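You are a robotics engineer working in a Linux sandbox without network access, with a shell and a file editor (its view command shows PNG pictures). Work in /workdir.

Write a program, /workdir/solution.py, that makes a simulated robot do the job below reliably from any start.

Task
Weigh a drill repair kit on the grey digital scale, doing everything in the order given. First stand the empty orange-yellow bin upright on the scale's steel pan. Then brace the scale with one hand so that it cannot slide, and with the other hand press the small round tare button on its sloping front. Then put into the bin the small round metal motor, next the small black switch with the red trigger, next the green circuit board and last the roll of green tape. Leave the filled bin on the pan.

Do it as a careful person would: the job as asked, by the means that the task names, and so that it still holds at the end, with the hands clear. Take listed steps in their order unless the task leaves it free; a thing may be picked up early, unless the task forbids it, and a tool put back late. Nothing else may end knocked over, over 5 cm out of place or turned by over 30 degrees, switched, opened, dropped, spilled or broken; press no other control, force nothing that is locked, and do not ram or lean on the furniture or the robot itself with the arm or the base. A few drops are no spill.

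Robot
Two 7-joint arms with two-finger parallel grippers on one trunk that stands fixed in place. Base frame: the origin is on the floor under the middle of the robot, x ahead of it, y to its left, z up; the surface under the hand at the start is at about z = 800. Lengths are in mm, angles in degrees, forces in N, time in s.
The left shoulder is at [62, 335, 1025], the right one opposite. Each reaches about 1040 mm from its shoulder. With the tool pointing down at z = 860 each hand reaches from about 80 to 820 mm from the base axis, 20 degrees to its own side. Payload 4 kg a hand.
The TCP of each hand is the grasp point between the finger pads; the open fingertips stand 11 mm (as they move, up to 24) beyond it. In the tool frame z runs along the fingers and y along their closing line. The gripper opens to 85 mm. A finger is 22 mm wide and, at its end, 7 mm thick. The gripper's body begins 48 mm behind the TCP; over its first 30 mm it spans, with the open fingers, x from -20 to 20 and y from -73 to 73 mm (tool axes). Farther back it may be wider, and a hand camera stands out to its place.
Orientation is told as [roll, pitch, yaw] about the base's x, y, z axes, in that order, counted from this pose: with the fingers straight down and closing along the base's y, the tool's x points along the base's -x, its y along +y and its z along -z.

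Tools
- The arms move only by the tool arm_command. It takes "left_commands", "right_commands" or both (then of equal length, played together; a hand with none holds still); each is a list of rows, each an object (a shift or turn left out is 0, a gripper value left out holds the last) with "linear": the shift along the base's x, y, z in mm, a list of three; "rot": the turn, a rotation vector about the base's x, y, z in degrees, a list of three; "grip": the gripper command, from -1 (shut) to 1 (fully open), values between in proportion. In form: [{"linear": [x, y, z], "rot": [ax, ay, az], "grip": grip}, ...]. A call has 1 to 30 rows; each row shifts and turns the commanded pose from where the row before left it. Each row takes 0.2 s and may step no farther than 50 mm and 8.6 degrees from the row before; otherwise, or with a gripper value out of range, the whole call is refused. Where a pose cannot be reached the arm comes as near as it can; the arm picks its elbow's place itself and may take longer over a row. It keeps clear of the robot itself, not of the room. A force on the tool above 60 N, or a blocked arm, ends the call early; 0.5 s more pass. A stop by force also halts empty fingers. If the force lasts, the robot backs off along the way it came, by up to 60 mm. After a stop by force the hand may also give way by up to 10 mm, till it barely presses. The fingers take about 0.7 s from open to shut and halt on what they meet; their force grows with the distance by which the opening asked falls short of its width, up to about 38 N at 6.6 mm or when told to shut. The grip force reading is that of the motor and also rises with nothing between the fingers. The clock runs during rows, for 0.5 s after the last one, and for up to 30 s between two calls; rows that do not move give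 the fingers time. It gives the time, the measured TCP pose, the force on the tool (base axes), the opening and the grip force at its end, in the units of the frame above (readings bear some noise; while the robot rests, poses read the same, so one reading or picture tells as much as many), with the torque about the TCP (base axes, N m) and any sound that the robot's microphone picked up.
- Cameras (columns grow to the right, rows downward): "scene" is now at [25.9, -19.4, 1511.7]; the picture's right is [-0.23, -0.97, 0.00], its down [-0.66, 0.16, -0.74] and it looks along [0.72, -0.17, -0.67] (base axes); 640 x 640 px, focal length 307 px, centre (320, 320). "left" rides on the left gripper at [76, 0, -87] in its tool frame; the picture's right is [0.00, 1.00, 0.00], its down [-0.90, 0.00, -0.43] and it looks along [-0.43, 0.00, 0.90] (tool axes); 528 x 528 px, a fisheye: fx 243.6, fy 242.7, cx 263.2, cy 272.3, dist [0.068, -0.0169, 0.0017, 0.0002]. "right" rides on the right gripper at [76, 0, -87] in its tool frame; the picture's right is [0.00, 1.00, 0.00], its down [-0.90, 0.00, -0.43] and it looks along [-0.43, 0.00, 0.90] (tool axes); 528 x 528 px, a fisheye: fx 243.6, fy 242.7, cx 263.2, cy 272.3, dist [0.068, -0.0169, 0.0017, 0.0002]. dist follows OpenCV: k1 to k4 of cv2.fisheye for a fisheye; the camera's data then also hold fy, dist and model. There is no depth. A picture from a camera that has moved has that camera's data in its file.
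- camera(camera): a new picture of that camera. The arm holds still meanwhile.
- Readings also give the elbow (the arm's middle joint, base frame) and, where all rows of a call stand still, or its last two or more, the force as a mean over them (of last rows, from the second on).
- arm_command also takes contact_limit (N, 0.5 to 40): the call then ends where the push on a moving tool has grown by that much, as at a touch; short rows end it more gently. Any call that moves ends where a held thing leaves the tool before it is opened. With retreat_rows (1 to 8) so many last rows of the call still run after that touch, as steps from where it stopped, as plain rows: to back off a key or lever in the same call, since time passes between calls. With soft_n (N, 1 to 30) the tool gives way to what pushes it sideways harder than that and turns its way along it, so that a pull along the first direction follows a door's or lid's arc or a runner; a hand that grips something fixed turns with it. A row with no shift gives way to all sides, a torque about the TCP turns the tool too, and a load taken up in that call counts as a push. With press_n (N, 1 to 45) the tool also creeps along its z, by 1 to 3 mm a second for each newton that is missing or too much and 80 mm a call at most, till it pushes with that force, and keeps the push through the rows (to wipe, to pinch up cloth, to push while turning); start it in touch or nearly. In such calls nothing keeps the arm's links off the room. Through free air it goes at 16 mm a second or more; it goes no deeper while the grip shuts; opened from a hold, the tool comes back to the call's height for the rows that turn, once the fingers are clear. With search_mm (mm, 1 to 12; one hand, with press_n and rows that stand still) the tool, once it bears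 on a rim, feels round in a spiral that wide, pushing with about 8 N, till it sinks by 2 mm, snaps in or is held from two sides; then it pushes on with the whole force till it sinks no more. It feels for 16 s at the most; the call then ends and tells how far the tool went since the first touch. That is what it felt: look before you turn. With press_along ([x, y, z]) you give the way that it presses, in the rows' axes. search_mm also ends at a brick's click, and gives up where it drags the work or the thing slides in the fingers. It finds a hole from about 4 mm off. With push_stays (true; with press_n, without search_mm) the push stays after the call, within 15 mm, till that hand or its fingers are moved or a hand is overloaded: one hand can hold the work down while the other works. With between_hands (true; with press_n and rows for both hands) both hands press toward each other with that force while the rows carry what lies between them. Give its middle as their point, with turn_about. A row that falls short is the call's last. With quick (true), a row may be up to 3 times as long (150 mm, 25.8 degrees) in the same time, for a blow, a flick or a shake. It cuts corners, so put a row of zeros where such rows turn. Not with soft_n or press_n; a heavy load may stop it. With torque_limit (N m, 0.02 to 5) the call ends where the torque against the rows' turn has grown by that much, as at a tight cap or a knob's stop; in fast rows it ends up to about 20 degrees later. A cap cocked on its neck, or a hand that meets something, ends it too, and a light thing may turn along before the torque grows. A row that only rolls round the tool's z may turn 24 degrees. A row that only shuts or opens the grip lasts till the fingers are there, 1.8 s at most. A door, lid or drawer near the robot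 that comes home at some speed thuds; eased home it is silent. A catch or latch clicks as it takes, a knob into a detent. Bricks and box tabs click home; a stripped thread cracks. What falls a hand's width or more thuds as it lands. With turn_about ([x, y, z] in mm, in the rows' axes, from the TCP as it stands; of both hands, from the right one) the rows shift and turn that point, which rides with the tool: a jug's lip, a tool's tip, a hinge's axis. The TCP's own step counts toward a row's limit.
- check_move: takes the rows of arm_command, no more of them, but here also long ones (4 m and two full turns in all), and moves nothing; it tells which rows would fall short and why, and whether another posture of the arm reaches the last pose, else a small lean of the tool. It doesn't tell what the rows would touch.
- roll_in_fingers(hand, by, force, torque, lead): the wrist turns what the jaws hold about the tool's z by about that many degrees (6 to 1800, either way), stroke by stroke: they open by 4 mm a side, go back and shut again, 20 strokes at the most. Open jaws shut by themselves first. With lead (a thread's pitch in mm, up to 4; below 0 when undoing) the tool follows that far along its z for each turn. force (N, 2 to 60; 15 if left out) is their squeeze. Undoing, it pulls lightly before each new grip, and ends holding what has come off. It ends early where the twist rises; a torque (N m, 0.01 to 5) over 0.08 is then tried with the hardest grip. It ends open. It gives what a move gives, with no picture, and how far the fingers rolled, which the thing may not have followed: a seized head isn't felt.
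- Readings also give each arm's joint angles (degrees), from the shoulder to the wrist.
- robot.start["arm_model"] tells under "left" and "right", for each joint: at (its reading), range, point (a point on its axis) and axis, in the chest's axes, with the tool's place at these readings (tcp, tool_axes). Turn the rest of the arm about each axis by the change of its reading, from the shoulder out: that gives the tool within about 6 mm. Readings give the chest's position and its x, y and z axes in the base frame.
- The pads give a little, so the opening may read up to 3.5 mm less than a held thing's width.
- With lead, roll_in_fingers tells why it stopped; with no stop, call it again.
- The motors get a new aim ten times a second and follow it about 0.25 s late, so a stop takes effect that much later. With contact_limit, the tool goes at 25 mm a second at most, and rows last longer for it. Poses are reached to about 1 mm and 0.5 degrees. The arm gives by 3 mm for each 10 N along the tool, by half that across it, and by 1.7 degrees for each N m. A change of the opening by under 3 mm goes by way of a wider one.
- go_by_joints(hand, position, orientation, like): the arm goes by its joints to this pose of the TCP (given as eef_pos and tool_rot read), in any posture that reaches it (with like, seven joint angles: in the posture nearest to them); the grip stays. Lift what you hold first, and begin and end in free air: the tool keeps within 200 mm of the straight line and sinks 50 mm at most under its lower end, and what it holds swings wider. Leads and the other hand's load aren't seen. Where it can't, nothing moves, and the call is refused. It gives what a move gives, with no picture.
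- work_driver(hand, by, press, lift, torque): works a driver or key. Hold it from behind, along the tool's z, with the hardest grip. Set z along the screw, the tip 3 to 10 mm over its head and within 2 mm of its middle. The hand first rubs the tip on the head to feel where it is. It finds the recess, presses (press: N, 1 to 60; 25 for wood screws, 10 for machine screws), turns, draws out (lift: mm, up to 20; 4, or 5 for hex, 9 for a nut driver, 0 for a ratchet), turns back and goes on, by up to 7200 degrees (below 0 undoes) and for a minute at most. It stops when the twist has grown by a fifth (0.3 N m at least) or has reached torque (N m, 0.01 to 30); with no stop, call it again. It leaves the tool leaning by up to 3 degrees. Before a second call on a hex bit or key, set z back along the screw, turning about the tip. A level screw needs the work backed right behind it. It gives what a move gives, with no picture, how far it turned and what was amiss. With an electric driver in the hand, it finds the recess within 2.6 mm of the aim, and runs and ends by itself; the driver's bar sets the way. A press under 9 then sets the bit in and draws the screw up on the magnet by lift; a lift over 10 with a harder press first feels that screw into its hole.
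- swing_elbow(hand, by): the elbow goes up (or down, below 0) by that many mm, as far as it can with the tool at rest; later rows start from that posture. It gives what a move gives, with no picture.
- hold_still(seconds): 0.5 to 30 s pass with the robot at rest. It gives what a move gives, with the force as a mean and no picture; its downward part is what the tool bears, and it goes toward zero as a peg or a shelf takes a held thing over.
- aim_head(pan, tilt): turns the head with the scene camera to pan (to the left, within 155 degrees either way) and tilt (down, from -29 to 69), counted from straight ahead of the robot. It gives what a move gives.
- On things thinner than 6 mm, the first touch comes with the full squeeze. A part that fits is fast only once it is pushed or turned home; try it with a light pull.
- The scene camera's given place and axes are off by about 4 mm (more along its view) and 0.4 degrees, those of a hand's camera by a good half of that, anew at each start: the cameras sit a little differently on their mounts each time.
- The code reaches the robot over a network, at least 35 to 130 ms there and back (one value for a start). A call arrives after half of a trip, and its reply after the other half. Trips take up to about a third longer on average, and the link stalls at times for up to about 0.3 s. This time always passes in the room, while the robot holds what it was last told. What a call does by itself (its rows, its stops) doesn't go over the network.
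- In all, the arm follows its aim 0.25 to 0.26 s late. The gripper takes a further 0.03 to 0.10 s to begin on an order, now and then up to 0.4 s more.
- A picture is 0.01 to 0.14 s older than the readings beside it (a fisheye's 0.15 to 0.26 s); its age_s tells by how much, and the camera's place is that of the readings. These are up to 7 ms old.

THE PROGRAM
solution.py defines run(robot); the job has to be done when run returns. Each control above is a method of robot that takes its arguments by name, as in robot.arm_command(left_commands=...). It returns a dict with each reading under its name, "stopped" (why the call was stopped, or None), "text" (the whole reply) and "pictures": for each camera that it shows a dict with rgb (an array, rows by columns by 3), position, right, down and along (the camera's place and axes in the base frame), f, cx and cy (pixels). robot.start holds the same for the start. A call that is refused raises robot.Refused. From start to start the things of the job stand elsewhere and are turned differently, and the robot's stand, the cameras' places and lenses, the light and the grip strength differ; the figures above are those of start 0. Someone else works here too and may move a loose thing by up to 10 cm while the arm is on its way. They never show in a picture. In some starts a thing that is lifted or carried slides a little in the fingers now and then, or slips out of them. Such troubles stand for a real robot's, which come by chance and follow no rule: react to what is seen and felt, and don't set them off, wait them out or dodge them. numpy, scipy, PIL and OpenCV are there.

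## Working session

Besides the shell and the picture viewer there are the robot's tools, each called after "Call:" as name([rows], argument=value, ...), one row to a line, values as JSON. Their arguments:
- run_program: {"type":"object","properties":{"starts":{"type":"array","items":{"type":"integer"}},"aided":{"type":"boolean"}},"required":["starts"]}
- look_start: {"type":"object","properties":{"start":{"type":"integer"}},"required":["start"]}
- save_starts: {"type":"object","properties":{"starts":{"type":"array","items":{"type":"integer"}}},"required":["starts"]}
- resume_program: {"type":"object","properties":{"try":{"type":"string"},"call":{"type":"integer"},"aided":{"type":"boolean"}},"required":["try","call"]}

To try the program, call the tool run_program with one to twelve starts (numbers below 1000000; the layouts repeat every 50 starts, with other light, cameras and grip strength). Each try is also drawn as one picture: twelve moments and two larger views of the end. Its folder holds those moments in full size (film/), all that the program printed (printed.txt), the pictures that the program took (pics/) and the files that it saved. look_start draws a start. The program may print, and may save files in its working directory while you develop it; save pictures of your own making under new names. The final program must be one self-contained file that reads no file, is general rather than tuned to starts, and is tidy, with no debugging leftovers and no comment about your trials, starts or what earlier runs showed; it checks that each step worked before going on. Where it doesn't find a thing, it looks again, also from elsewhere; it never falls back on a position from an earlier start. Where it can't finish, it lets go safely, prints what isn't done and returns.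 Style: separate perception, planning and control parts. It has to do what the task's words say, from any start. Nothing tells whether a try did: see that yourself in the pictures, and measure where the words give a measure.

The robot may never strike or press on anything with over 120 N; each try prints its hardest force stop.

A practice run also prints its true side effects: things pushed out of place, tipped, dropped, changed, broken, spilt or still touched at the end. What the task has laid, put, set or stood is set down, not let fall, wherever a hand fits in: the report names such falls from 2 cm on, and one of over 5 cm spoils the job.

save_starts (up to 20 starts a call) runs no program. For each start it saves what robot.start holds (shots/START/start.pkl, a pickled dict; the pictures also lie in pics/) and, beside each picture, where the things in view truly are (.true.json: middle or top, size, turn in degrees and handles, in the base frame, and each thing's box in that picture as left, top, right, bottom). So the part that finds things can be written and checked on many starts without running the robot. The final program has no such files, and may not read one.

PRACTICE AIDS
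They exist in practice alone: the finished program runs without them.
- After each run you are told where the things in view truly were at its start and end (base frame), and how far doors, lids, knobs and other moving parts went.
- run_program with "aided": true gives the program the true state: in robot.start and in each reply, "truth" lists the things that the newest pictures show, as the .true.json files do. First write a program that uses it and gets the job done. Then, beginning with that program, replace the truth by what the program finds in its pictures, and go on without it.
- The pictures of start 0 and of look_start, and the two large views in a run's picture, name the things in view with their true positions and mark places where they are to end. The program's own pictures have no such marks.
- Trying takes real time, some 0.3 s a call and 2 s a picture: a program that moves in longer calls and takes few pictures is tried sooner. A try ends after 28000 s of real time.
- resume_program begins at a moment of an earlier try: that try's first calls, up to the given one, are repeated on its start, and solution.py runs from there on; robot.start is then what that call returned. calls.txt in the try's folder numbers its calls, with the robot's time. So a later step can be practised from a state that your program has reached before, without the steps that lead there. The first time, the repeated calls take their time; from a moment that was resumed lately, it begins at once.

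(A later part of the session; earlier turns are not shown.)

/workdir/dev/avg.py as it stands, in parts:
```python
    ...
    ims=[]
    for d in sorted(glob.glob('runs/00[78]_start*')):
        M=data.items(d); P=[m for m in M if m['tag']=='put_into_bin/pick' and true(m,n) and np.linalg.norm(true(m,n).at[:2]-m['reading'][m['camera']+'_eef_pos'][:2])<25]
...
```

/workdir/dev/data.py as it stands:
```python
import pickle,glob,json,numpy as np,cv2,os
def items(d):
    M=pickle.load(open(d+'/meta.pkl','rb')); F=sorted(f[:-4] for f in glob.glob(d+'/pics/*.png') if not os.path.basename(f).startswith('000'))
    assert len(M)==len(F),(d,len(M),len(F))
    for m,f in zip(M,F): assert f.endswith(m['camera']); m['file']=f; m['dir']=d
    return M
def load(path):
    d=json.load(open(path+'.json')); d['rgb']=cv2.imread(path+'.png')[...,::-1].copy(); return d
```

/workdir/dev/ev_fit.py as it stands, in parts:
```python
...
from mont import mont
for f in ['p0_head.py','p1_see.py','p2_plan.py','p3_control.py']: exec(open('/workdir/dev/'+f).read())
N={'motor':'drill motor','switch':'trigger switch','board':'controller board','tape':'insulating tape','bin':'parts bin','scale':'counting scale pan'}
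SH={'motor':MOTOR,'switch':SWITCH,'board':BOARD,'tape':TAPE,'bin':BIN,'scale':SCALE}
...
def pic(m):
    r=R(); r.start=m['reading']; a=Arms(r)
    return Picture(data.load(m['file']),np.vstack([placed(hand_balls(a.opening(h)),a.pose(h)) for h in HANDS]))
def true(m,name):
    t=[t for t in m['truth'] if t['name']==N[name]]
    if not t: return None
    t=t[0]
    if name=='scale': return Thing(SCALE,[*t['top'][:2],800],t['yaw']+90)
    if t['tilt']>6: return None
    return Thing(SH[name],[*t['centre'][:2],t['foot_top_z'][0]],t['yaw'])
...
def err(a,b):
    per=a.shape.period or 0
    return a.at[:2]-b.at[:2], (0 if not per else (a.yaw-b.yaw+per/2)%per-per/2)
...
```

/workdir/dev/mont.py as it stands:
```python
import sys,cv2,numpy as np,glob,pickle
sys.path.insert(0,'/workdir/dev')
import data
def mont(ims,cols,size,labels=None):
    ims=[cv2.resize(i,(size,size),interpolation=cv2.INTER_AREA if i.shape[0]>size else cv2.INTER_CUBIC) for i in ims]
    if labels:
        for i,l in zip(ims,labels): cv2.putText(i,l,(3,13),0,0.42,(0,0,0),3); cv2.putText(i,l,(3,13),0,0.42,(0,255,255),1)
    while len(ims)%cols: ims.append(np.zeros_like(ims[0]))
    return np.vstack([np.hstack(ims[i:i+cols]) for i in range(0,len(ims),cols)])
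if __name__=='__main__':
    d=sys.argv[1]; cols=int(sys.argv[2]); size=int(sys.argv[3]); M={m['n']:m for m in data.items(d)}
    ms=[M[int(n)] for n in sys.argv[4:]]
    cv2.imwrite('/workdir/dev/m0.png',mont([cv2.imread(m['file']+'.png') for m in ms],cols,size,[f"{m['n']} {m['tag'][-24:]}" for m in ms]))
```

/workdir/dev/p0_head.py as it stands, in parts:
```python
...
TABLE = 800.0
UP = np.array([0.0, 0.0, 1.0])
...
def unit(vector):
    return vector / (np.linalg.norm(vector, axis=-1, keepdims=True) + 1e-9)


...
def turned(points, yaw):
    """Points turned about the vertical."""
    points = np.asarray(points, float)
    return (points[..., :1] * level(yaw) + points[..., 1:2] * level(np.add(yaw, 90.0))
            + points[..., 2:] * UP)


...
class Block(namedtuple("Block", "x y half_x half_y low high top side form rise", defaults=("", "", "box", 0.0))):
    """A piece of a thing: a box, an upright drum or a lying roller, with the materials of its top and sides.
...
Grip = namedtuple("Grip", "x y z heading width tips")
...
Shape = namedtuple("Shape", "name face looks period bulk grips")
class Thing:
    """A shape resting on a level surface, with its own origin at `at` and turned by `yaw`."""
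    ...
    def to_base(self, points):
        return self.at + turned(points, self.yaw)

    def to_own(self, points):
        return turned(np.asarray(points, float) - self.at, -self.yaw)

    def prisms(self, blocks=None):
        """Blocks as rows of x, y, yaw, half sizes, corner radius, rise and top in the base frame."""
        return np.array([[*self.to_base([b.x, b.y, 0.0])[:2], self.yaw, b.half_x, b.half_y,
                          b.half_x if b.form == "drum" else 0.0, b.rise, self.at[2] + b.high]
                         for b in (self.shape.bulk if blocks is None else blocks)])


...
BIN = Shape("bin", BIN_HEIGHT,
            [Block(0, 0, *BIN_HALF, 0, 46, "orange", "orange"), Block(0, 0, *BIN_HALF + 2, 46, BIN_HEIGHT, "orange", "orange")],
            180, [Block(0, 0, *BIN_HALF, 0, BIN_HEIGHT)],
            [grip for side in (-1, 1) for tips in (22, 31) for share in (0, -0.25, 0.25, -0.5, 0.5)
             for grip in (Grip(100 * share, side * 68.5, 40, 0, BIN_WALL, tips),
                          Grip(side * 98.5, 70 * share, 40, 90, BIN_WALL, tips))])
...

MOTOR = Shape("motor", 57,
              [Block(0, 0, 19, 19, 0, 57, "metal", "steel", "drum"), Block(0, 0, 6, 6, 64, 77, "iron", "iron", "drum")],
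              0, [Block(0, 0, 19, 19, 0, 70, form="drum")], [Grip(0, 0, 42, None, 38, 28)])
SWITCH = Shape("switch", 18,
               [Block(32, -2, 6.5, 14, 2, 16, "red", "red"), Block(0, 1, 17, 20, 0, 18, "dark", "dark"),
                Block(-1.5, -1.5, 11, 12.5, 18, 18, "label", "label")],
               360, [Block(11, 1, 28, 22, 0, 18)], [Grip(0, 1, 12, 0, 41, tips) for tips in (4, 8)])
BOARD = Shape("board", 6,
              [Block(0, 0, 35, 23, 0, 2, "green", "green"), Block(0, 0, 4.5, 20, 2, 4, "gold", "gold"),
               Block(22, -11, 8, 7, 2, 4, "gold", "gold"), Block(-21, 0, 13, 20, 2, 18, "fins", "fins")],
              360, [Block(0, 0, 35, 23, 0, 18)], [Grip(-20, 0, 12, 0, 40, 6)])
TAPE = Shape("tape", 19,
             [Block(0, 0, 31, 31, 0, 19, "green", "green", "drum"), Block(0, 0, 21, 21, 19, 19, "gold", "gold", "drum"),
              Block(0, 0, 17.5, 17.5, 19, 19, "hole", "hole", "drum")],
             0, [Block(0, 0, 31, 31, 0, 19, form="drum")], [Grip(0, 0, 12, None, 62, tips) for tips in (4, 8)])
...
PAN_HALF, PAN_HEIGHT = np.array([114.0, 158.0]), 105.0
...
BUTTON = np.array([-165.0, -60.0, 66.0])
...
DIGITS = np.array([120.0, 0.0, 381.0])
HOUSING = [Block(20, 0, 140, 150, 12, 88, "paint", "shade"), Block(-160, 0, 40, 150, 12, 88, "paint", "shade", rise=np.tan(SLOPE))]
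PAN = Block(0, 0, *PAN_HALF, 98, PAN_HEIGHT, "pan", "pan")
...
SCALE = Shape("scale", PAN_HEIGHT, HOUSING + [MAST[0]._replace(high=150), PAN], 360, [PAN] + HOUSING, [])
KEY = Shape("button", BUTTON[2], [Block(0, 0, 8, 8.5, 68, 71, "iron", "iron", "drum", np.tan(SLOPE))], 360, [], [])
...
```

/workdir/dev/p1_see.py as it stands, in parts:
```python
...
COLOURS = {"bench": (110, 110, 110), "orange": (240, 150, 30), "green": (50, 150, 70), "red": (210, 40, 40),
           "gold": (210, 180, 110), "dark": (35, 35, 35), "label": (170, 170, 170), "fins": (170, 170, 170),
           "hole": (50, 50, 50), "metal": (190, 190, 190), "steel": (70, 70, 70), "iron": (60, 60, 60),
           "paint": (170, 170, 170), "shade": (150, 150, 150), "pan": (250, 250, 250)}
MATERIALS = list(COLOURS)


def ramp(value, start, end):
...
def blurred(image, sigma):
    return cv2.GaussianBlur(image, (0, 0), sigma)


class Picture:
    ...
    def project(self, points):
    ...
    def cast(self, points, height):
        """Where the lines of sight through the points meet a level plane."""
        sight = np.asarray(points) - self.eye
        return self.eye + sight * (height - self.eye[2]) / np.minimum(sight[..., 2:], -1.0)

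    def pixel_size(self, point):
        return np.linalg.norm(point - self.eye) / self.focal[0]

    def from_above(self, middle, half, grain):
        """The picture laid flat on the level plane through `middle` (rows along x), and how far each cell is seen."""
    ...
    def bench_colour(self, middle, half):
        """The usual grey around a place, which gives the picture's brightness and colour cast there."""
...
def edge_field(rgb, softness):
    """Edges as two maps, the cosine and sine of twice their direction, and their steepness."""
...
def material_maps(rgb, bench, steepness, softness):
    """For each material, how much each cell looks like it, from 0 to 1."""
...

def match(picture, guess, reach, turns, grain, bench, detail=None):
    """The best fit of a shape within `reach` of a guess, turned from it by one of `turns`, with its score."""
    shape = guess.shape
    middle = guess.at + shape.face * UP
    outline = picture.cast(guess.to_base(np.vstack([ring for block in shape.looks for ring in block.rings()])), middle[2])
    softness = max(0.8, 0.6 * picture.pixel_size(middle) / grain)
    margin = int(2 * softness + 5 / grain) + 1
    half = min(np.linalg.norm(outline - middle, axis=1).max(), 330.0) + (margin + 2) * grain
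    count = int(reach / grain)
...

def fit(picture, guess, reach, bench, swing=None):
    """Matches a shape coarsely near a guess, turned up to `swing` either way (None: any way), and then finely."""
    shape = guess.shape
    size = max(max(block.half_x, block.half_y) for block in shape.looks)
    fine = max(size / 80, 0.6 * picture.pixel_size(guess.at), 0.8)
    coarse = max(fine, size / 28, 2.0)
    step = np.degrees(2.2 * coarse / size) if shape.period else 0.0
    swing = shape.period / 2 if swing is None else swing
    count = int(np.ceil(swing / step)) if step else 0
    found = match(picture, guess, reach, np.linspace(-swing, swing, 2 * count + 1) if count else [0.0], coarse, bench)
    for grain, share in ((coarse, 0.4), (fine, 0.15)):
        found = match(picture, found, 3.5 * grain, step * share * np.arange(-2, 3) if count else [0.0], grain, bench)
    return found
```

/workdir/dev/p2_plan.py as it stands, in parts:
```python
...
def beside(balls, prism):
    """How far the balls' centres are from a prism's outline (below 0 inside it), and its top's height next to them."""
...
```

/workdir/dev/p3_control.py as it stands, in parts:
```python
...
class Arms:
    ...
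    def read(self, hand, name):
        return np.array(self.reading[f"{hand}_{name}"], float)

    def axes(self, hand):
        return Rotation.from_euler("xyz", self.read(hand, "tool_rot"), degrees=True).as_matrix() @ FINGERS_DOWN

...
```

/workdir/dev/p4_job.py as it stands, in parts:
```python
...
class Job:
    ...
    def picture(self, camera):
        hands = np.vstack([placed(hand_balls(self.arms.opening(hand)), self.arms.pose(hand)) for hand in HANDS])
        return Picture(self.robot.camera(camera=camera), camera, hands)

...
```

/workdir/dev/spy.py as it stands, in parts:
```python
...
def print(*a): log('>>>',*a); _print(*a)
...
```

View /workdir/dev/m0.png

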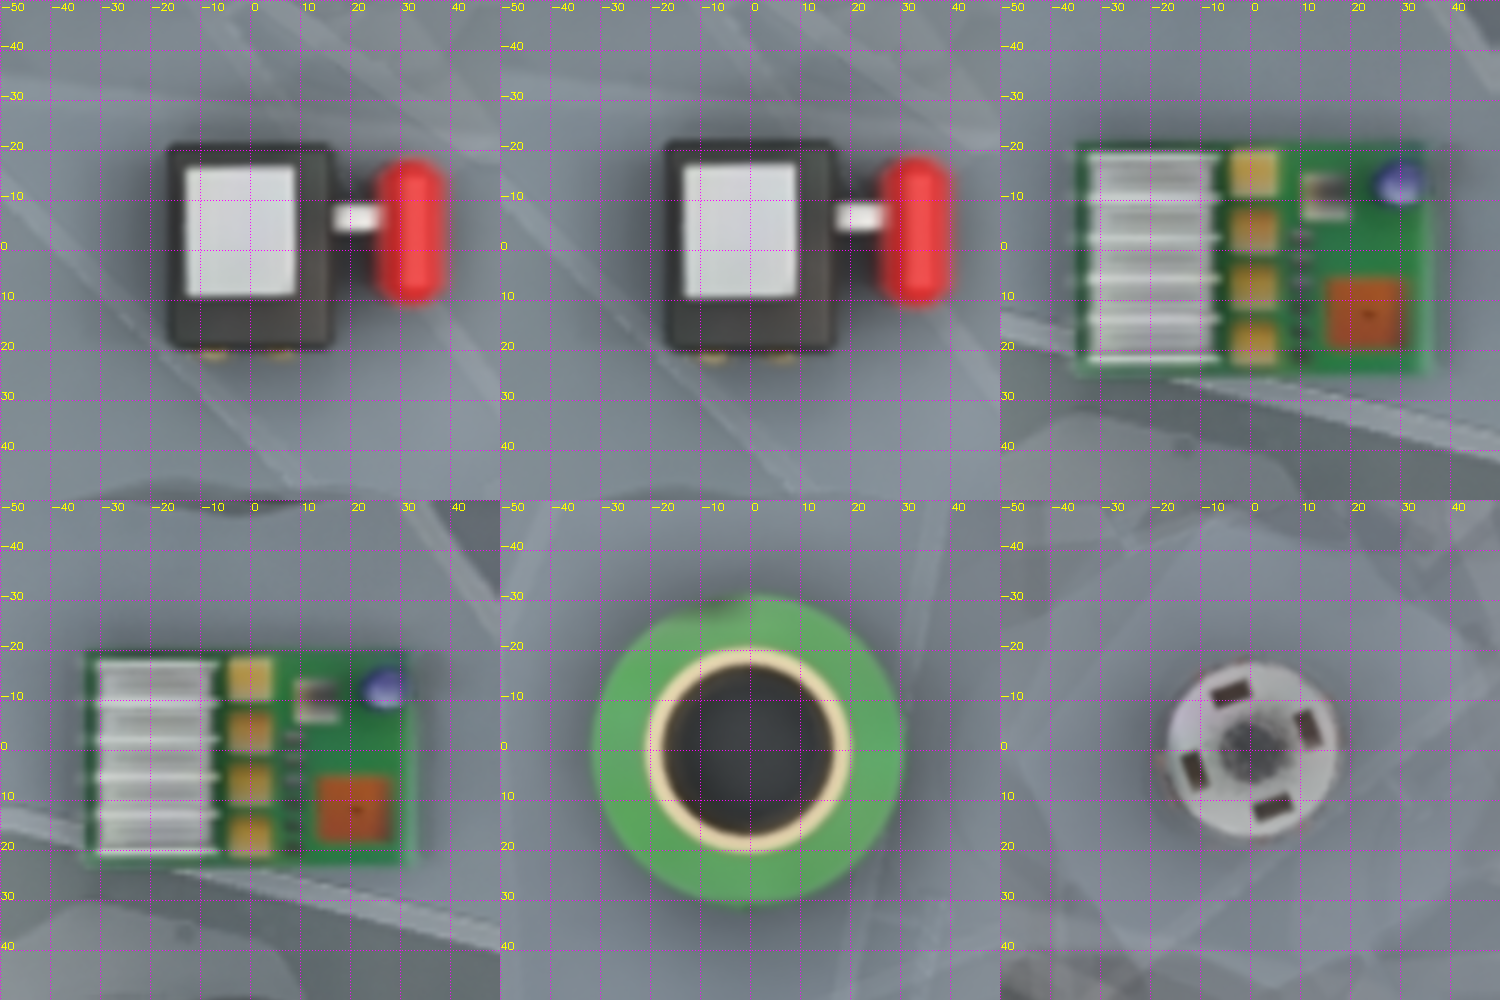

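```bash
cd /workdir/dev && python3 - <<'EOF'
s=open('p0_head.py').read()
a=s.index('MOTOR = Shape('); b=s.index('TAPE = Shape(')
s=s[:a]+'''MOTOR = Shape("motor", 57,
              [Block(0, 0, 18.5, 18.5, 0, 50, "steel", "steel", "drum"), Block(0, 0, 17.3, 17.3, 57, 57, "metal", "metal", "drum")]
              + [Block(x, y, 2 + abs(y) / 6, 2 + abs(x) / 6, 57, 57, "iron", "iron") for x, y in ((12, 0), (0, 12), (-12, 0), (0, -12))]
              + [Block(0, 0, 5.5, 5.5, 66, 77, "iron", "iron", "drum")],
              90, [Block(0, 0, 19, 19, 0, 70, form="drum")], [Grip(0, 0, 42, None, 38, 28)])
SWITCH = Shape("switch", 18,
               [Block(32.5, 4, 6, 14, 3, 15, "red", "red"), Block(0, 0.5, 16.5, 20.5, 0, 18, "dark", "dark"),
                Block(-2, 4, 11, 13, 18, 18, "label", "label")],
               360, [Block(11, 0, 28, 22, 0, 18)], [Grip(0, 0, 12, 0, 42, tips) for tips in (4, 8)])
BOARD = Shape("board", 6,
              [Block(0, 0, 35, 23, 0, 2, "green", "green"), Block(0.5, 0, 4.5, 20.5, 2, 4, "gold", "gold"),
               Block(23, -11.5, 8, 7, 2, 4, "gold", "gold"), Block(-20, 0, 12.5, 20, 2, 17, "fins", "fins")],
              360, [Block(0, 0, 35, 23, 0, 18)], [Grip(-20, 0, 12, 0, 40, 6)])
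'''+s[b:]
s=s.replace('Block(20, 0, 140, 150, 12, 88, "paint", "shade")','Block(0, 0, 120, 150, 12, 88, "paint", "shade")')
open('p0_head.py','w').write(s)

s=open('p1_see.py').read()
s=s.replace("def match(picture, guess, reach, turns, grain, bench, detail=None):","def match(picture, guess, reach, turns, grain, bench):")
s=s[:s.index('def fit(')]+'''def size_of(shape):
    return max(max(abs(block.x) + block.half_x, abs(block.y) + block.half_y) for block in shape.looks)


def fit(picture, guess, reach, bench, swing=180.0):
    """Matches a shape near a guess, turned by up to `swing` either way: coarsely and, if that is promising, finely."""
    size = size_of(guess.shape)
    fine = max(size / 90, 0.6 * picture.pixel_size(guess.at), 0.8)
    coarse = max(fine, size / 30, min(size / 12, 2.5))
    swing = min(swing, guess.shape.period / 2)
    step = min(np.degrees(2.8 * coarse / size), swing)
    turns = np.linspace(-swing, swing, 2 * int(np.ceil(swing / step)) + 1) if swing else [0.0]
    found = match(picture, guess, reach, turns, coarse, bench)
    for grain, share in ((coarse, 0.33), (fine, 0.11)):
        if found.score > 0.25:
            found = match(picture, found, 3.5 * grain, np.unique(step * share * np.arange(-2, 3)), grain, bench)
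    return found


def likely_places(picture, shape, middle, radius, bench):
    """Places within `radius` of a point on a level surface where the shape's materials meet, the best first."""
    size = size_of(shape)
    grain = max(3.0, size / 12)
    rgb, seen = picture.from_above(middle + 0.7 * shape.face * UP, radius + size, grain)
    softness = max(0.8, 0.6 * picture.pixel_size(middle) / grain)
    maps = material_maps(rgb, bench, edge_field(rgb, softness)[1], softness)
    materials = {block.top for block in shape.looks} - {"hole", "iron", "label"}
    presence = np.prod([blurred(maps[name] * seen, 0.6 * size / grain) for name in materials], axis=0) ** (1 / len(materials))
    if shape is not BIN:
        presence = (presence - blurred(presence, size / grain)) * blurred(maps["bench"] + 1 - seen, 2 * size / grain)
    peaks = np.argwhere((presence == cv2.dilate(presence, np.ones((9, 9), np.uint8))) & (presence > 0.01))
    shifts = grain * (peaks[np.argsort(-presence[tuple(peaks.T)])] - len(presence) // 2)
    return [middle + [*shift, 0.0] for shift in shifts if np.hypot(*shift) < radius]


def covers(thing, point, margin=0.0):
    """Whether a point lies over or under a thing, give or take a margin."""
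    return any(beside(np.asarray(point)[None], prism)[0][0] < margin for prism in thing.prisms())


def may_rest(picture, place, scale, others):
    """Whether a thing could be seen resting at this place: on the pan, or on free bench."""
    if place[2] > TABLE + PAN_HEIGHT / 2:
        return bool(np.all(np.abs(scale.to_own(place)[:2]) < PAN_HALF))
    sight = [picture.cast(place + 15 * UP, TABLE + height) for height in (15, 50, PAN_HEIGHT)]
    return not (any(covers(scale, point) for point in sight) or scale.to_own(place)[0] > 330
                or any(covers(thing, place, 6.0) for thing in others if thing.at[2] < TABLE + 20))


def find(picture, shapes, middle, radius, scale, others):
    """The thing within `radius` of a point on a level surface, resting in one of these shapes; or None."""
    bench, found = picture.bench_colour(middle, max(radius, 200.0)), []
    for shape in shapes:
        places = [at for at in likely_places(picture, shape, middle, radius, bench) if may_rest(picture, at, scale, others)]
        for at in places[:8 if shape.name == "motor" else 3]:
            seen = fit(picture, Thing(shape, at, 0.0), 0.7 * size_of(shape) + 10, bench)
            found += [seen] if may_rest(picture, seen.at, scale, others) else []
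    best = max(found, key=lambda thing: thing.score, default=None)
    return best if best and best.score > FOUND else None


def find_again(picture, before, shapes, scale, others):
    """A thing that was seen before: at its place, or else not far from it; or None."""
    seen = fit(picture, before, 18.0, picture.bench_colour(before.at, 200.0), 20.0)
    if seen.score > SURE:
        return seen
    return max([thing for thing in (seen, find(picture, shapes, before.at, 140.0, scale, others))
                if thing and thing.score > FOUND], key=lambda thing: thing.score, default=None)


def distance_between(one, another):
    """How far a thing's outline has moved between two sightings."""
    if one.shape is not another.shape:
        return np.inf
    period = 0 if one.shape.grips and one.shape.grips[0].heading is None else one.shape.period
    turn = abs((one.yaw - another.yaw + period / 2) % period - period / 2) if period else 0.0
    return np.linalg.norm(one.at - another.at) + np.radians(turn) * size_of(one.shape) / 2


def lit_digits(picture):
    """Patches of bright, greenish writing on a dark ground, each as its pixels; the clearest first."""
    rgb = picture.rgb.astype(np.float32)
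    ground = cv2.morphologyEx(rgb[..., 1], cv2.MORPH_OPEN, np.ones((7, 7), np.uint8))
    greenish = blurred(rgb[..., 1] - (rgb[..., 0] + rgb[..., 2]) / 2, 1.5)
    lit = ((rgb[..., 1] > 1.8 * ground + 45) & (greenish > 5) & (picture.clear > 0)).astype(np.uint8)
    count, patches = cv2.connectedComponents(cv2.dilate(lit, np.ones((3, 7), np.uint8)))
    patches = [np.argwhere((patches == i) & (lit > 0)) for i in range(1, count)]
    return [patch[:, ::-1] for patch in sorted(patches, key=lambda patch: -greenish[tuple(patch.T)].sum()) if len(patch) > 8]


def find_scale(picture):
    """The scale, sought under each lit display that the head camera's picture shows; or None."""
    displays = []
    for patch in lit_digits(picture):
        sight = [*(patch.mean(axis=0) - picture.centre) / picture.focal, 1.0] @ picture.axes
        display = picture.cast(picture.eye + 100 * sight, TABLE + DIGITS[2])
        displays += [display] if 550 < np.hypot(*display[:2]) < 1400 else []
    found = []
    for display, yaw in itertools.product(displays[:3], range(-60, 61, 20)):
        guess = Thing(SCALE, display - turned(DIGITS, yaw), yaw)
        found.append(match(picture, guess, 60.0, (-7, 0, 7), 7.0, picture.bench_colour(guess.at, 300.0)))
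    return find_scale_again(picture, max(found, key=lambda thing: thing.score), 20.0) if found else None


def find_scale_again(picture, before, reach):
    seen = fit(picture, before, reach, picture.bench_colour(before.at, 300.0), 5.0 + reach / 8)
    return seen if seen.score > SCALE_FOUND else None


def find_button(picture, scale):
    """How far the tare button is from where the scale's pose puts it; or None."""
    guess = Thing(KEY, scale.to_base([*BUTTON[:2], 0.0]), scale.yaw)
    seen = fit(picture, guess, 22.0, picture.bench_colour(guess.at, 200.0), 0.0)
    return seen.at - guess.at if seen.score > FOUND else None


def display_width(picture, scale):
    """The width of the writing on the scale's display, or None if it is not seen."""
    ends = picture.project(scale.to_base(DIGITS + np.outer([1, -1], [0.0, 50.0, 0.0])))
    along = ends[1] - ends[0]
    lit = [patch for patch in lit_digits(picture) if np.linalg.norm(patch.mean(axis=0) - ends.mean(axis=0)) < 0.5 * np.linalg.norm(along)]
    return 100.0 * np.ptp(np.vstack(lit) @ along) / (along @ along) if lit else None


'''
s=s.replace('MATERIALS = list(COLOURS)\n','MATERIALS = list(COLOURS)\nFOUND, SURE, SCALE_FOUND = 0.0, 0.45, 0.0\n')
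open('p1_see.py','w').write(s)
EOF
cat > ev_survey.py <<'EOF'
import sys; args=sys.argv[1:]
exec(open('/workdir/dev/ev_fit.py').read().split("if __name__")[0])
for d in args:
    M=data.items(d); m=M[0]; p=pic(m); t0=time.time(); sc=find_scale(p); t=true(m,'scale')
    if sc is None: print(d,'NO SCALE'); continue
    e,a=err(sc,t); o=f'{d[-7:]} scale {np.hypot(*e):.0f}/{a:.0f} s{sc.score:.2f} |'; th=[]
    for n in ['bin','tape','board','switch','motor']:
        f=find(p,[SH[n]],np.array([550,50,800.]),720,sc,th); t=true(m,n)
        if f is None: o+=f' {n} NONE |'; continue
        e,a=err(f,t); 
        g=find(p,[SH[n]],np.array([550,50,800.]),720,sc,th+[Thing(BIN if n=='bin' else TAPE,f.at,f.yaw)])
        th.append(f)
        o+=f" {n[:2]} {np.hypot(*e):.0f}/{0 if n=='motor' else a:.0f} s{f.score:.2f} ({g.score if g else 0:.2f}){' BAD' if np.hypot(*e)>25 else ''}|"
    print(o,f'{time.time()-t0:.0f}s',[None if w is None else int(w) for w in [display_width(pic(x),sc) for x in M if x['camera']=='scene' and (x is m or x['tag'].startswith('tare'))]],flush=True)
EOF
cd ..; export OMP_NUM_THREADS=1 OPENBLAS_NUM_THREADS=1; (python3 dev/ev_survey.py runs/007_start* runs/008_start[4-7] > dev/a.txt 2>&1 &  python3 dev/ev_survey.py runs/008_start9 runs/008_start1? > dev/b.txt 2>&1; wait); cat dev/a.txt dev/b.txt
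```

```text
_start0 scale 7/-1 s0.52 | bi 6/0 s0.80 (0.00)| ta 6/0 s0.69 (0.22)| bo 6/-0 s0.49 (0.32)| sw 7/-1 s0.64 (0.19)| mo 6/0 s0.67 (0.32)| 13s [61, 76, 81, 81, 42, 42, 56]
_start1 scale 8/0 s0.50 | bi 4/0 s0.78 (0.19)| ta 7/0 s0.64 (0.25)| bo 6/1 s0.53 (0.20)| sw 5/-1 s0.62 (0.25)| mo 289/0 s0.32 (0.30) BAD| 12s [42, 74, 74, 74, 52, 42, 42]
_start2 scale 6/0 s0.56 | bi 4/-1 s0.73 (0.00)| ta 5/0 s0.64 (0.25)| bo 4/-0 s0.52 (0.22)| sw 6/-0 s0.53 (0.00)| mo 449/0 s0.29 (0.27) BAD| 11s [44, 79, 93, 93, 44, 44, 44]
_start3 scale 7/-0 s0.58 | bi 10/0 s0.78 (0.00)| ta 8/0 s0.68 (0.25)| bo 8/-1 s0.55 (0.19)| sw 9/-0 s0.61 (0.00)| mo 472/0 s0.30 (0.29) BAD| 11s [46, 87, 80, 80, 46, 46, 46]
_start4 scale 8/-1 s0.62 | bi 7/0 s0.76 (0.00)| ta 6/0 s0.66 (0.27)| bo 8/2 s0.51 (0.23)| sw 7/2 s0.65 (0.24)| mo 560/0 s0.34 (0.33) BAD| 11s [43, 75, 75, 75, 47, 47, 43]
_start5 scale 7/0 s0.57 | bi 2/-1 s0.70 (0.13)| ta 7/0 s0.70 (0.24)| bo 7/-1 s0.55 (0.19)| sw 5/1 s0.66 (0.22)| mo 489/0 s0.26 (0.24) BAD| 15s [49, 80, 81, 81, 49, 49, 49]
_start6 scale 3/1 s0.48 | bi 6/-1 s0.80 (0.15)| ta 2/0 s0.65 (0.24)| bo 1/1 s0.53 (0.22)| sw 1/-1 s0.62 (0.00)| mo 1/0 s0.66 (0.29)| 12s [49, 84, 84, 84, 49, 49, 49]
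_start7 scale 7/0 s0.63 | bi 7/-0 s0.76 (0.00)| ta 6/0 s0.68 (0.27)| bo 4/2 s0.53 (0.24)| sw 10/-3 s0.59 (0.15)| mo 11/0 s0.63 (0.34)| 12s [43, 77, 77, 77, 77, 43, 43]
_start9 scale 6/0 s0.60 | bi 7/-0 s0.80 (0.12)| ta 7/0 s0.61 (0.26)| bo 5/-1 s0.52 (0.16)| sw 7/2 s0.69 (0.16)| mo 579/0 s0.27 (0.25) BAD| 11s [43, 74, 74, 74, 43, 43, 40]
start10 scale 5/0 s0.61 | bi 7/-0 s0.65 (0.00)| ta 1/0 s0.65 (0.24)| bo 1/4 s0.47 (0.21)| sw 3/2 s0.64 (0.15)| mo 1/0 s0.66 (0.31)| 11s [45, 77, 77, 77, 45, 45, 45]
start11 scale 11/0 s0.60 | bi 13/-1 s0.74 (0.00)| ta 11/0 s0.69 (0.24)| bo 11/-2 s0.52 (0.18)| sw 9/-0 s0.65 (0.23)| mo 731/0 s0.30 (0.30) BAD| 13s [43, 78, 78, 78, 43, 43, 43]
start12 scale 12/0 s0.59 | bi 13/1 s0.78 (0.00)| ta 12/0 s0.66 (0.21)| bo 13/5 s0.45 (0.18)| sw 11/1 s0.65 (0.00)| mo 11/0 s0.59 (0.33)| 10s [45, 80, 80, 80, 45, 45, 45]
start13 scale 8/0 s0.59 | bi 14/-1 s0.69 (0.18)| ta 8/0 s0.66 (0.24)| bo 10/1 s0.47 (0.19)| sw 6/-1 s0.61 (0.23)| mo 404/0 s0.32 (0.32) BAD| 13s [45, 83, 92, 76, 44, 44, 45]
start14 scale 5/1 s0.52 | bi 2/-0 s0.75 (0.00)| ta 4/0 s0.63 (0.22)| bo 5/-4 s0.52 (0.20)| sw 5/1 s0.57 (0.25)| mo 8/0 s0.63 (0.25)| 13s [49, 79, 79, 79, 49, 49, 49]
start15 scale 17/0 s0.64 | bi 13/-1 s0.73 (0.20)| ta 14/0 s0.68 (0.31)| bo 13/-0 s0.58 (0.22)| sw 14/-1 s0.66 (0.16)| mo 799/0 s0.33 (0.60) BAD| 13s [41, 75, 75, 75, 41, 41, 41]
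start16 scale 2/-0 s0.50 | bi 1/0 s0.76 (0.00)| ta 2/0 s0.70 (0.25)| bo 2/0 s0.52 (0.21)| sw 3/-1 s0.66 (0.25)| mo 434/0 s0.34 (0.33) BAD| 14s [42, 74, 75, 75, 42, 42, 42]
```

```bash
cd /workdir && cat > dev/ev_prop.py <<'EOF'
import sys; args=sys.argv[1:]
exec(open('/workdir/dev/ev_fit.py').read().split("if __name__")[0])
def lp(picture, shape, middle, radius, bench, var):
    size = size_of(shape)
    grain = max(3.0, size / 12)
    rgb, seen = picture.from_above(middle + 0.7 * shape.face * UP, radius + size, grain)
    softness = max(0.8, 0.6 * picture.pixel_size(middle) / grain)
    maps = material_maps(rgb, bench, edge_field(rgb, softness)[1], softness)
    if var==2: maps['metal']=maps['busy'] if 'busy' in maps else maps['metal']
    materials = {block.top for block in shape.looks} - {"hole", "iron", "label"}
    presence = np.prod([blurred(maps[name] * seen, 0.6 * size / grain) for name in materials], axis=0) ** (1 / len(materials))
    if var==0: presence = (presence - blurred(presence, size / grain)) * blurred(maps["bench"] + 1 - seen, 2 * size / grain)
    else:
        plain = maps['bench']*(1-maps['metal'])
        presence = presence * (blurred(plain*seen, 2.5 * size / grain)/(blurred(seen, 2.5 * size / grain)+0.05))**(1 if var==1 else 2)
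    peaks = np.argwhere((presence == cv2.dilate(presence, np.ones((9, 9), np.uint8))) & (presence > 0.01))
    shifts = grain * (peaks[np.argsort(-presence[tuple(peaks.T)])] - len(presence) // 2)
    return [middle + [*shift, 0.0] for shift in shifts if np.hypot(*shift) < radius],presence
for d in sorted(glob.glob('runs/00[78]_start*')):
    M=data.items(d); m=M[0]; p=pic(m); sc=true(m,'scale'); t=true(m,'motor'); mid=np.array([550,50,800.]); b=p.bench_colour(mid,720); oth=[true(m,n) for n in ['bin','tape','board','switch']]
    o=d[-7:]+f' bench {b.round()} true {p.bench_colour(t.at,80).round()}'
    for var in range(3):
        P,pr=lp(p,MOTOR,mid,720,b,var); P=[a for a in P if may_rest(p,a,sc,oth)]
        r=[(i,int(np.linalg.norm(a-t.at))) for i,a in enumerate(P) if np.linalg.norm(a-t.at)<45]
        o+=f' {r[:2]}/{len(P)}'
    print(o)
EOF
python3 dev/ev_prop.py
```

```text
_start0 bench [100. 111. 118.] true [ 96. 110. 118.] [(6, 19)]/111 [(0, 12)]/55 [(3, 17)]/48
_start1 bench [88. 92. 96.] true [83. 90. 96.] [(14, 28)]/110 []/59 []/49
_start2 bench [108. 107. 102.] true [82. 87. 89.] [(33, 37)]/137 [(4, 36)]/73 [(9, 43)]/73
_start3 bench [108. 110. 109.] true [103. 109. 113.] [(8, 22), (24, 30)]/130 [(7, 10)]/51 [(7, 12)]/45
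start10 bench [102. 103. 109.] true [102. 108. 120.] [(3, 23), (18, 37)]/141 [(0, 10)]/68 [(2, 17)]/56
start11 bench [84. 84. 88.] true [75. 79. 87.] [(80, 15)]/112 []/64 []/49
start12 bench [112. 119. 125.] true [106. 117. 130.] [(3, 23), (7, 29)]/131 [(0, 14)]/73 [(0, 18)]/71
start13 bench [107. 114. 118.] true [ 86.  97. 107.] [(10, 42), (19, 27)]/117 [(4, 37)]/55 [(7, 43)]/52
start14 bench [64. 70. 72.] true [59. 67. 71.] [(0, 31)]/144 [(0, 20)]/81 [(1, 27)]/77
start15 bench [119. 118. 118.] true [120. 120. 122.] [(12, 34)]/122 [(0, 29)]/57 [(6, 32), (9, 37)]/48
start16 bench [116. 120. 127.] true [113. 119. 129.] [(9, 18), (19, 30)]/127 [(1, 4)]/60 [(5, 11)]/55
_start4 bench [ 95. 108. 115.] true [ 92. 107. 115.] [(13, 35), (29, 24)]/130 [(0, 27)]/71 [(7, 32)]/57
_start5 bench [128. 129. 133.] true [109. 116. 126.] []/143 [(5, 41), (10, 35)]/75 [(15, 41)]/71
_start6 bench [105. 109. 109.] true [ 87.  96. 102.] [(0, 15), (6, 36)]/124 [(0, 18)]/64 [(3, 3), (4, 24)]/59
_start7 bench [109. 107. 104.] true [90. 92. 95.] [(0, 31), (12, 30)]/149 [(0, 17), (1, 12)]/87 [(2, 22), (3, 22)]/81
_start9 bench [105. 117. 125.] true [ 83.  98. 110.] [(18, 16)]/157 [(8, 10)]/80 [(8, 15)]/77
```

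```bash
cd /workdir/dev && python3 - <<'EOF'
s=open('p1_see.py').read()
a=s.index('def likely_places'); b=s.index('def covers')
s=s[:a]+'''def coloured_places(picture, shape, middle, radius, bench):
    """Guesses within `radius` of a point on a level surface: where the shape's colours meet, the best first."""
    size = size_of(shape)
    grain = max(3.0, size / 12)
    rgb, seen = picture.from_above(middle + 0.7 * shape.face * UP, radius + size, grain)
    maps = material_maps(rgb, bench, np.zeros_like(seen), 1.0)
    colours = {block.top for block in shape.looks} & TELLING
    presence = np.prod([blurred(maps[name] * seen, 0.5 * size / grain) for name in colours], axis=0) ** (1 / len(colours))
    if shape is not BIN:
        presence -= blurred(presence, size / grain)
    peaks = np.argwhere((presence == cv2.dilate(presence, np.ones((9, 9), np.uint8))) & (presence > 0.01))
    shifts = grain * (peaks[np.argsort(-presence[tuple(peaks.T)])] - len(presence) // 2)
    return [Thing(shape, middle + [*shift, 0.0], 0.0) for shift in shifts if np.hypot(*shift) < radius]


def outlined_places(picture, shape, middle, radius, bench):
    """Guesses for a shape without a telling colour: its best match in each tile of the surface, the best first."""
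    reach = max(0.14 * (picture.eye[2] - middle[2] - shape.face), 20.0)
    steps = 2 * reach * np.arange(-np.ceil(radius / reach / 2), np.ceil(radius / reach / 2) + 1)
    turns = [0.0] if shape.period <= 90 else np.arange(0.0, shape.period, 30.0)
    tiles = [middle + [x, y, 0.0] for x, y in itertools.product(steps, steps) if np.hypot(x, y) < radius + reach / 2]
    found = [match(picture, Thing(shape, tile, 0.0), reach + 3, turns, max(2.5, picture.pixel_size(tile)), bench)
             for tile in tiles if picture.faces(tile)]
    return sorted(found, key=lambda thing: -thing.score)


'''+s[b:]
a=s.index('def find(picture'); b=s.index('def find_again')
s=s[:a]+'''def find(picture, shapes, middle, radius, scale, others):
    """The thing within `radius` of a point on a level surface, resting in one of these shapes; or None."""
    bench, found = picture.bench_colour(middle, max(radius, 200.0)), []
    for shape in shapes:
        coloured = TELLING & {block.top for block in shape.looks}
        guesses = (coloured_places if coloured else outlined_places)(picture, shape, middle, radius, bench)
        for guess in [guess for guess in guesses if may_rest(picture, guess.at, scale, others)][:4]:
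            seen = fit(picture, guess, 0.8 * size_of(shape) + 8, bench)
            found += [seen] if may_rest(picture, seen.at, scale, others) else []
            if found and found[-1].score > SURE:
                return found[-1]
    best = max(found, key=lambda thing: thing.score, default=None)
    return best if best and best.score > FOUND else None


'''+s[b:]
s=s.replace('FOUND, SURE, SCALE_FOUND = 0.0, 0.45, 0.0\n','TELLING = {"orange", "green", "red", "gold"}\nFOUND, SURE, SCALE_FOUND = 0.0, 0.45, 0.0\n')
s=s.replace('''    def pixel_size(self, point):''','''    def faces(self, point):
        """Whether a point lies well within the camera's field and is looked down on."""
        sight = unit(point - self.eye)
        return sight @ self.axes[2] > 0.45 and sight[2] < -0.4

    def pixel_size(self, point):''')
open('p1_see.py','w').write(s)
EOF
cd ..; export OMP_NUM_THREADS=1 OPENBLAS_NUM_THREADS=1; (python3 dev/ev_survey.py runs/007_start* runs/008_start[4-7] > dev/a.txt 2>&1 &  python3 dev/ev_survey.py runs/008_start9 runs/008_start1? > dev/b.txt 2>&1; wait); cat dev/a.txt dev/b.txt | cut -d'[' -f1
```

```text
_start0 scale 7/-1 s0.52 | bi 6/0 s0.80 (0.00)| ta 7/0 s0.69 (0.22)| bo 6/-0 s0.49 (0.20)| sw 7/2 s0.64 (0.00)| mo 5/0 s0.69 (0.47)| 6s 
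_start1 scale 8/0 s0.50 | bi 4/0 s0.78 (0.19)| ta 6/0 s0.65 (0.25)| bo 6/4 s0.53 (0.21)| sw 6/-1 s0.63 (0.17)| mo 8/0 s0.62 (0.45)| 10s 
_start2 scale 6/0 s0.56 | bi 4/-1 s0.73 (0.00)| ta 5/0 s0.65 (0.25)| bo 3/-0 s0.52 (0.21)| sw 7/-3 s0.53 (0.00)| mo 864/0 s0.44 (0.44) BAD| 10s 
_start3 scale 7/-0 s0.58 | bi 10/0 s0.78 (0.00)| ta 10/0 s0.68 (0.25)| bo 8/-1 s0.55 (0.18)| sw 9/-3 s0.62 (0.00)| mo 9/0 s0.63 (0.45)| 10s 
_start4 scale 8/-1 s0.62 | bi 7/0 s0.76 (0.00)| ta 6/0 s0.65 (0.27)| bo 7/2 s0.51 (0.19)| sw 8/2 s0.63 (0.00)| mo 7/0 s0.60 (0.44)| 8s 
_start5 scale 7/0 s0.57 | bi 2/-1 s0.70 (0.12)| ta 7/0 s0.69 (0.24)| bo 7/-1 s0.55 (0.19)| sw 5/-0 s0.64 (0.00)| mo 6/0 s0.59 (0.46)| 9s 
_start6 scale 3/1 s0.48 | bi 6/-1 s0.80 (0.15)| ta 2/0 s0.64 (0.24)| bo 2/0 s0.53 (0.22)| sw 3/-1 s0.63 (0.00)| mo 1/0 s0.65 (0.43)| 10s 
_start7 scale 7/0 s0.63 | bi 7/-0 s0.76 (0.00)| ta 6/0 s0.68 (0.27)| bo 5/-1 s0.52 (0.24)| sw 9/-3 s0.59 (0.00)| mo 9/0 s0.65 (0.42)| 9s 
_start9 scale 6/0 s0.60 | bi 7/-0 s0.80 (0.12)| ta 6/0 s0.60 (0.26)| bo 6/-1 s0.52 (0.00)| sw 6/1 s0.69 (0.16)| mo 6/0 s0.64 (0.44)| 8s 
start10 scale 5/0 s0.61 | bi 7/-0 s0.65 (0.00)| ta 1/0 s0.65 (0.24)| bo 2/4 s0.48 (0.21)| sw 2/-2 s0.63 (0.15)| mo 2/0 s0.63 (0.51)| 8s 
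start11 scale 11/0 s0.60 | bi 13/-1 s0.74 (0.00)| ta 11/0 s0.69 (0.24)| bo 12/2 s0.52 (0.18)| sw 10/-0 s0.66 (0.18)| mo 1019/0 s0.45 (0.45) BAD| 11s 
start12 scale 12/0 s0.59 | bi 13/1 s0.78 (0.00)| ta 10/0 s0.66 (0.22)| bo 13/5 s0.45 (0.18)| sw 10/-1 s0.64 (0.00)| mo 10/0 s0.59 (0.47)| 7s 
start13 scale 8/0 s0.59 | bi 13/2 s0.70 (0.18)| ta 8/0 s0.66 (0.24)| bo 10/1 s0.47 (0.19)| sw 4/-2 s0.61 (0.00)| mo 5/0 s0.63 (0.51)| 9s 
start14 scale 5/1 s0.52 | bi 2/-0 s0.75 (0.13)| ta 5/0 s0.63 (0.22)| bo 3/-4 s0.52 (0.22)| sw 5/1 s0.57 (0.00)| mo 7/0 s0.64 (0.46)| 9s 
start15 scale 17/0 s0.64 | bi 13/-1 s0.73 (0.20)| ta 14/0 s0.68 (0.31)| bo 14/-0 s0.58 (0.22)| sw 15/-0 s0.65 (0.00)| mo 15/0 s0.61 (0.42)| 11s 
start16 scale 2/-0 s0.50 | bi 1/0 s0.76 (0.00)| ta 1/0 s0.70 (0.25)| bo 2/0 s0.52 (0.21)| sw 4/-0 s0.66 (0.00)| mo 2/0 s0.65 (0.43)| 8s 
```

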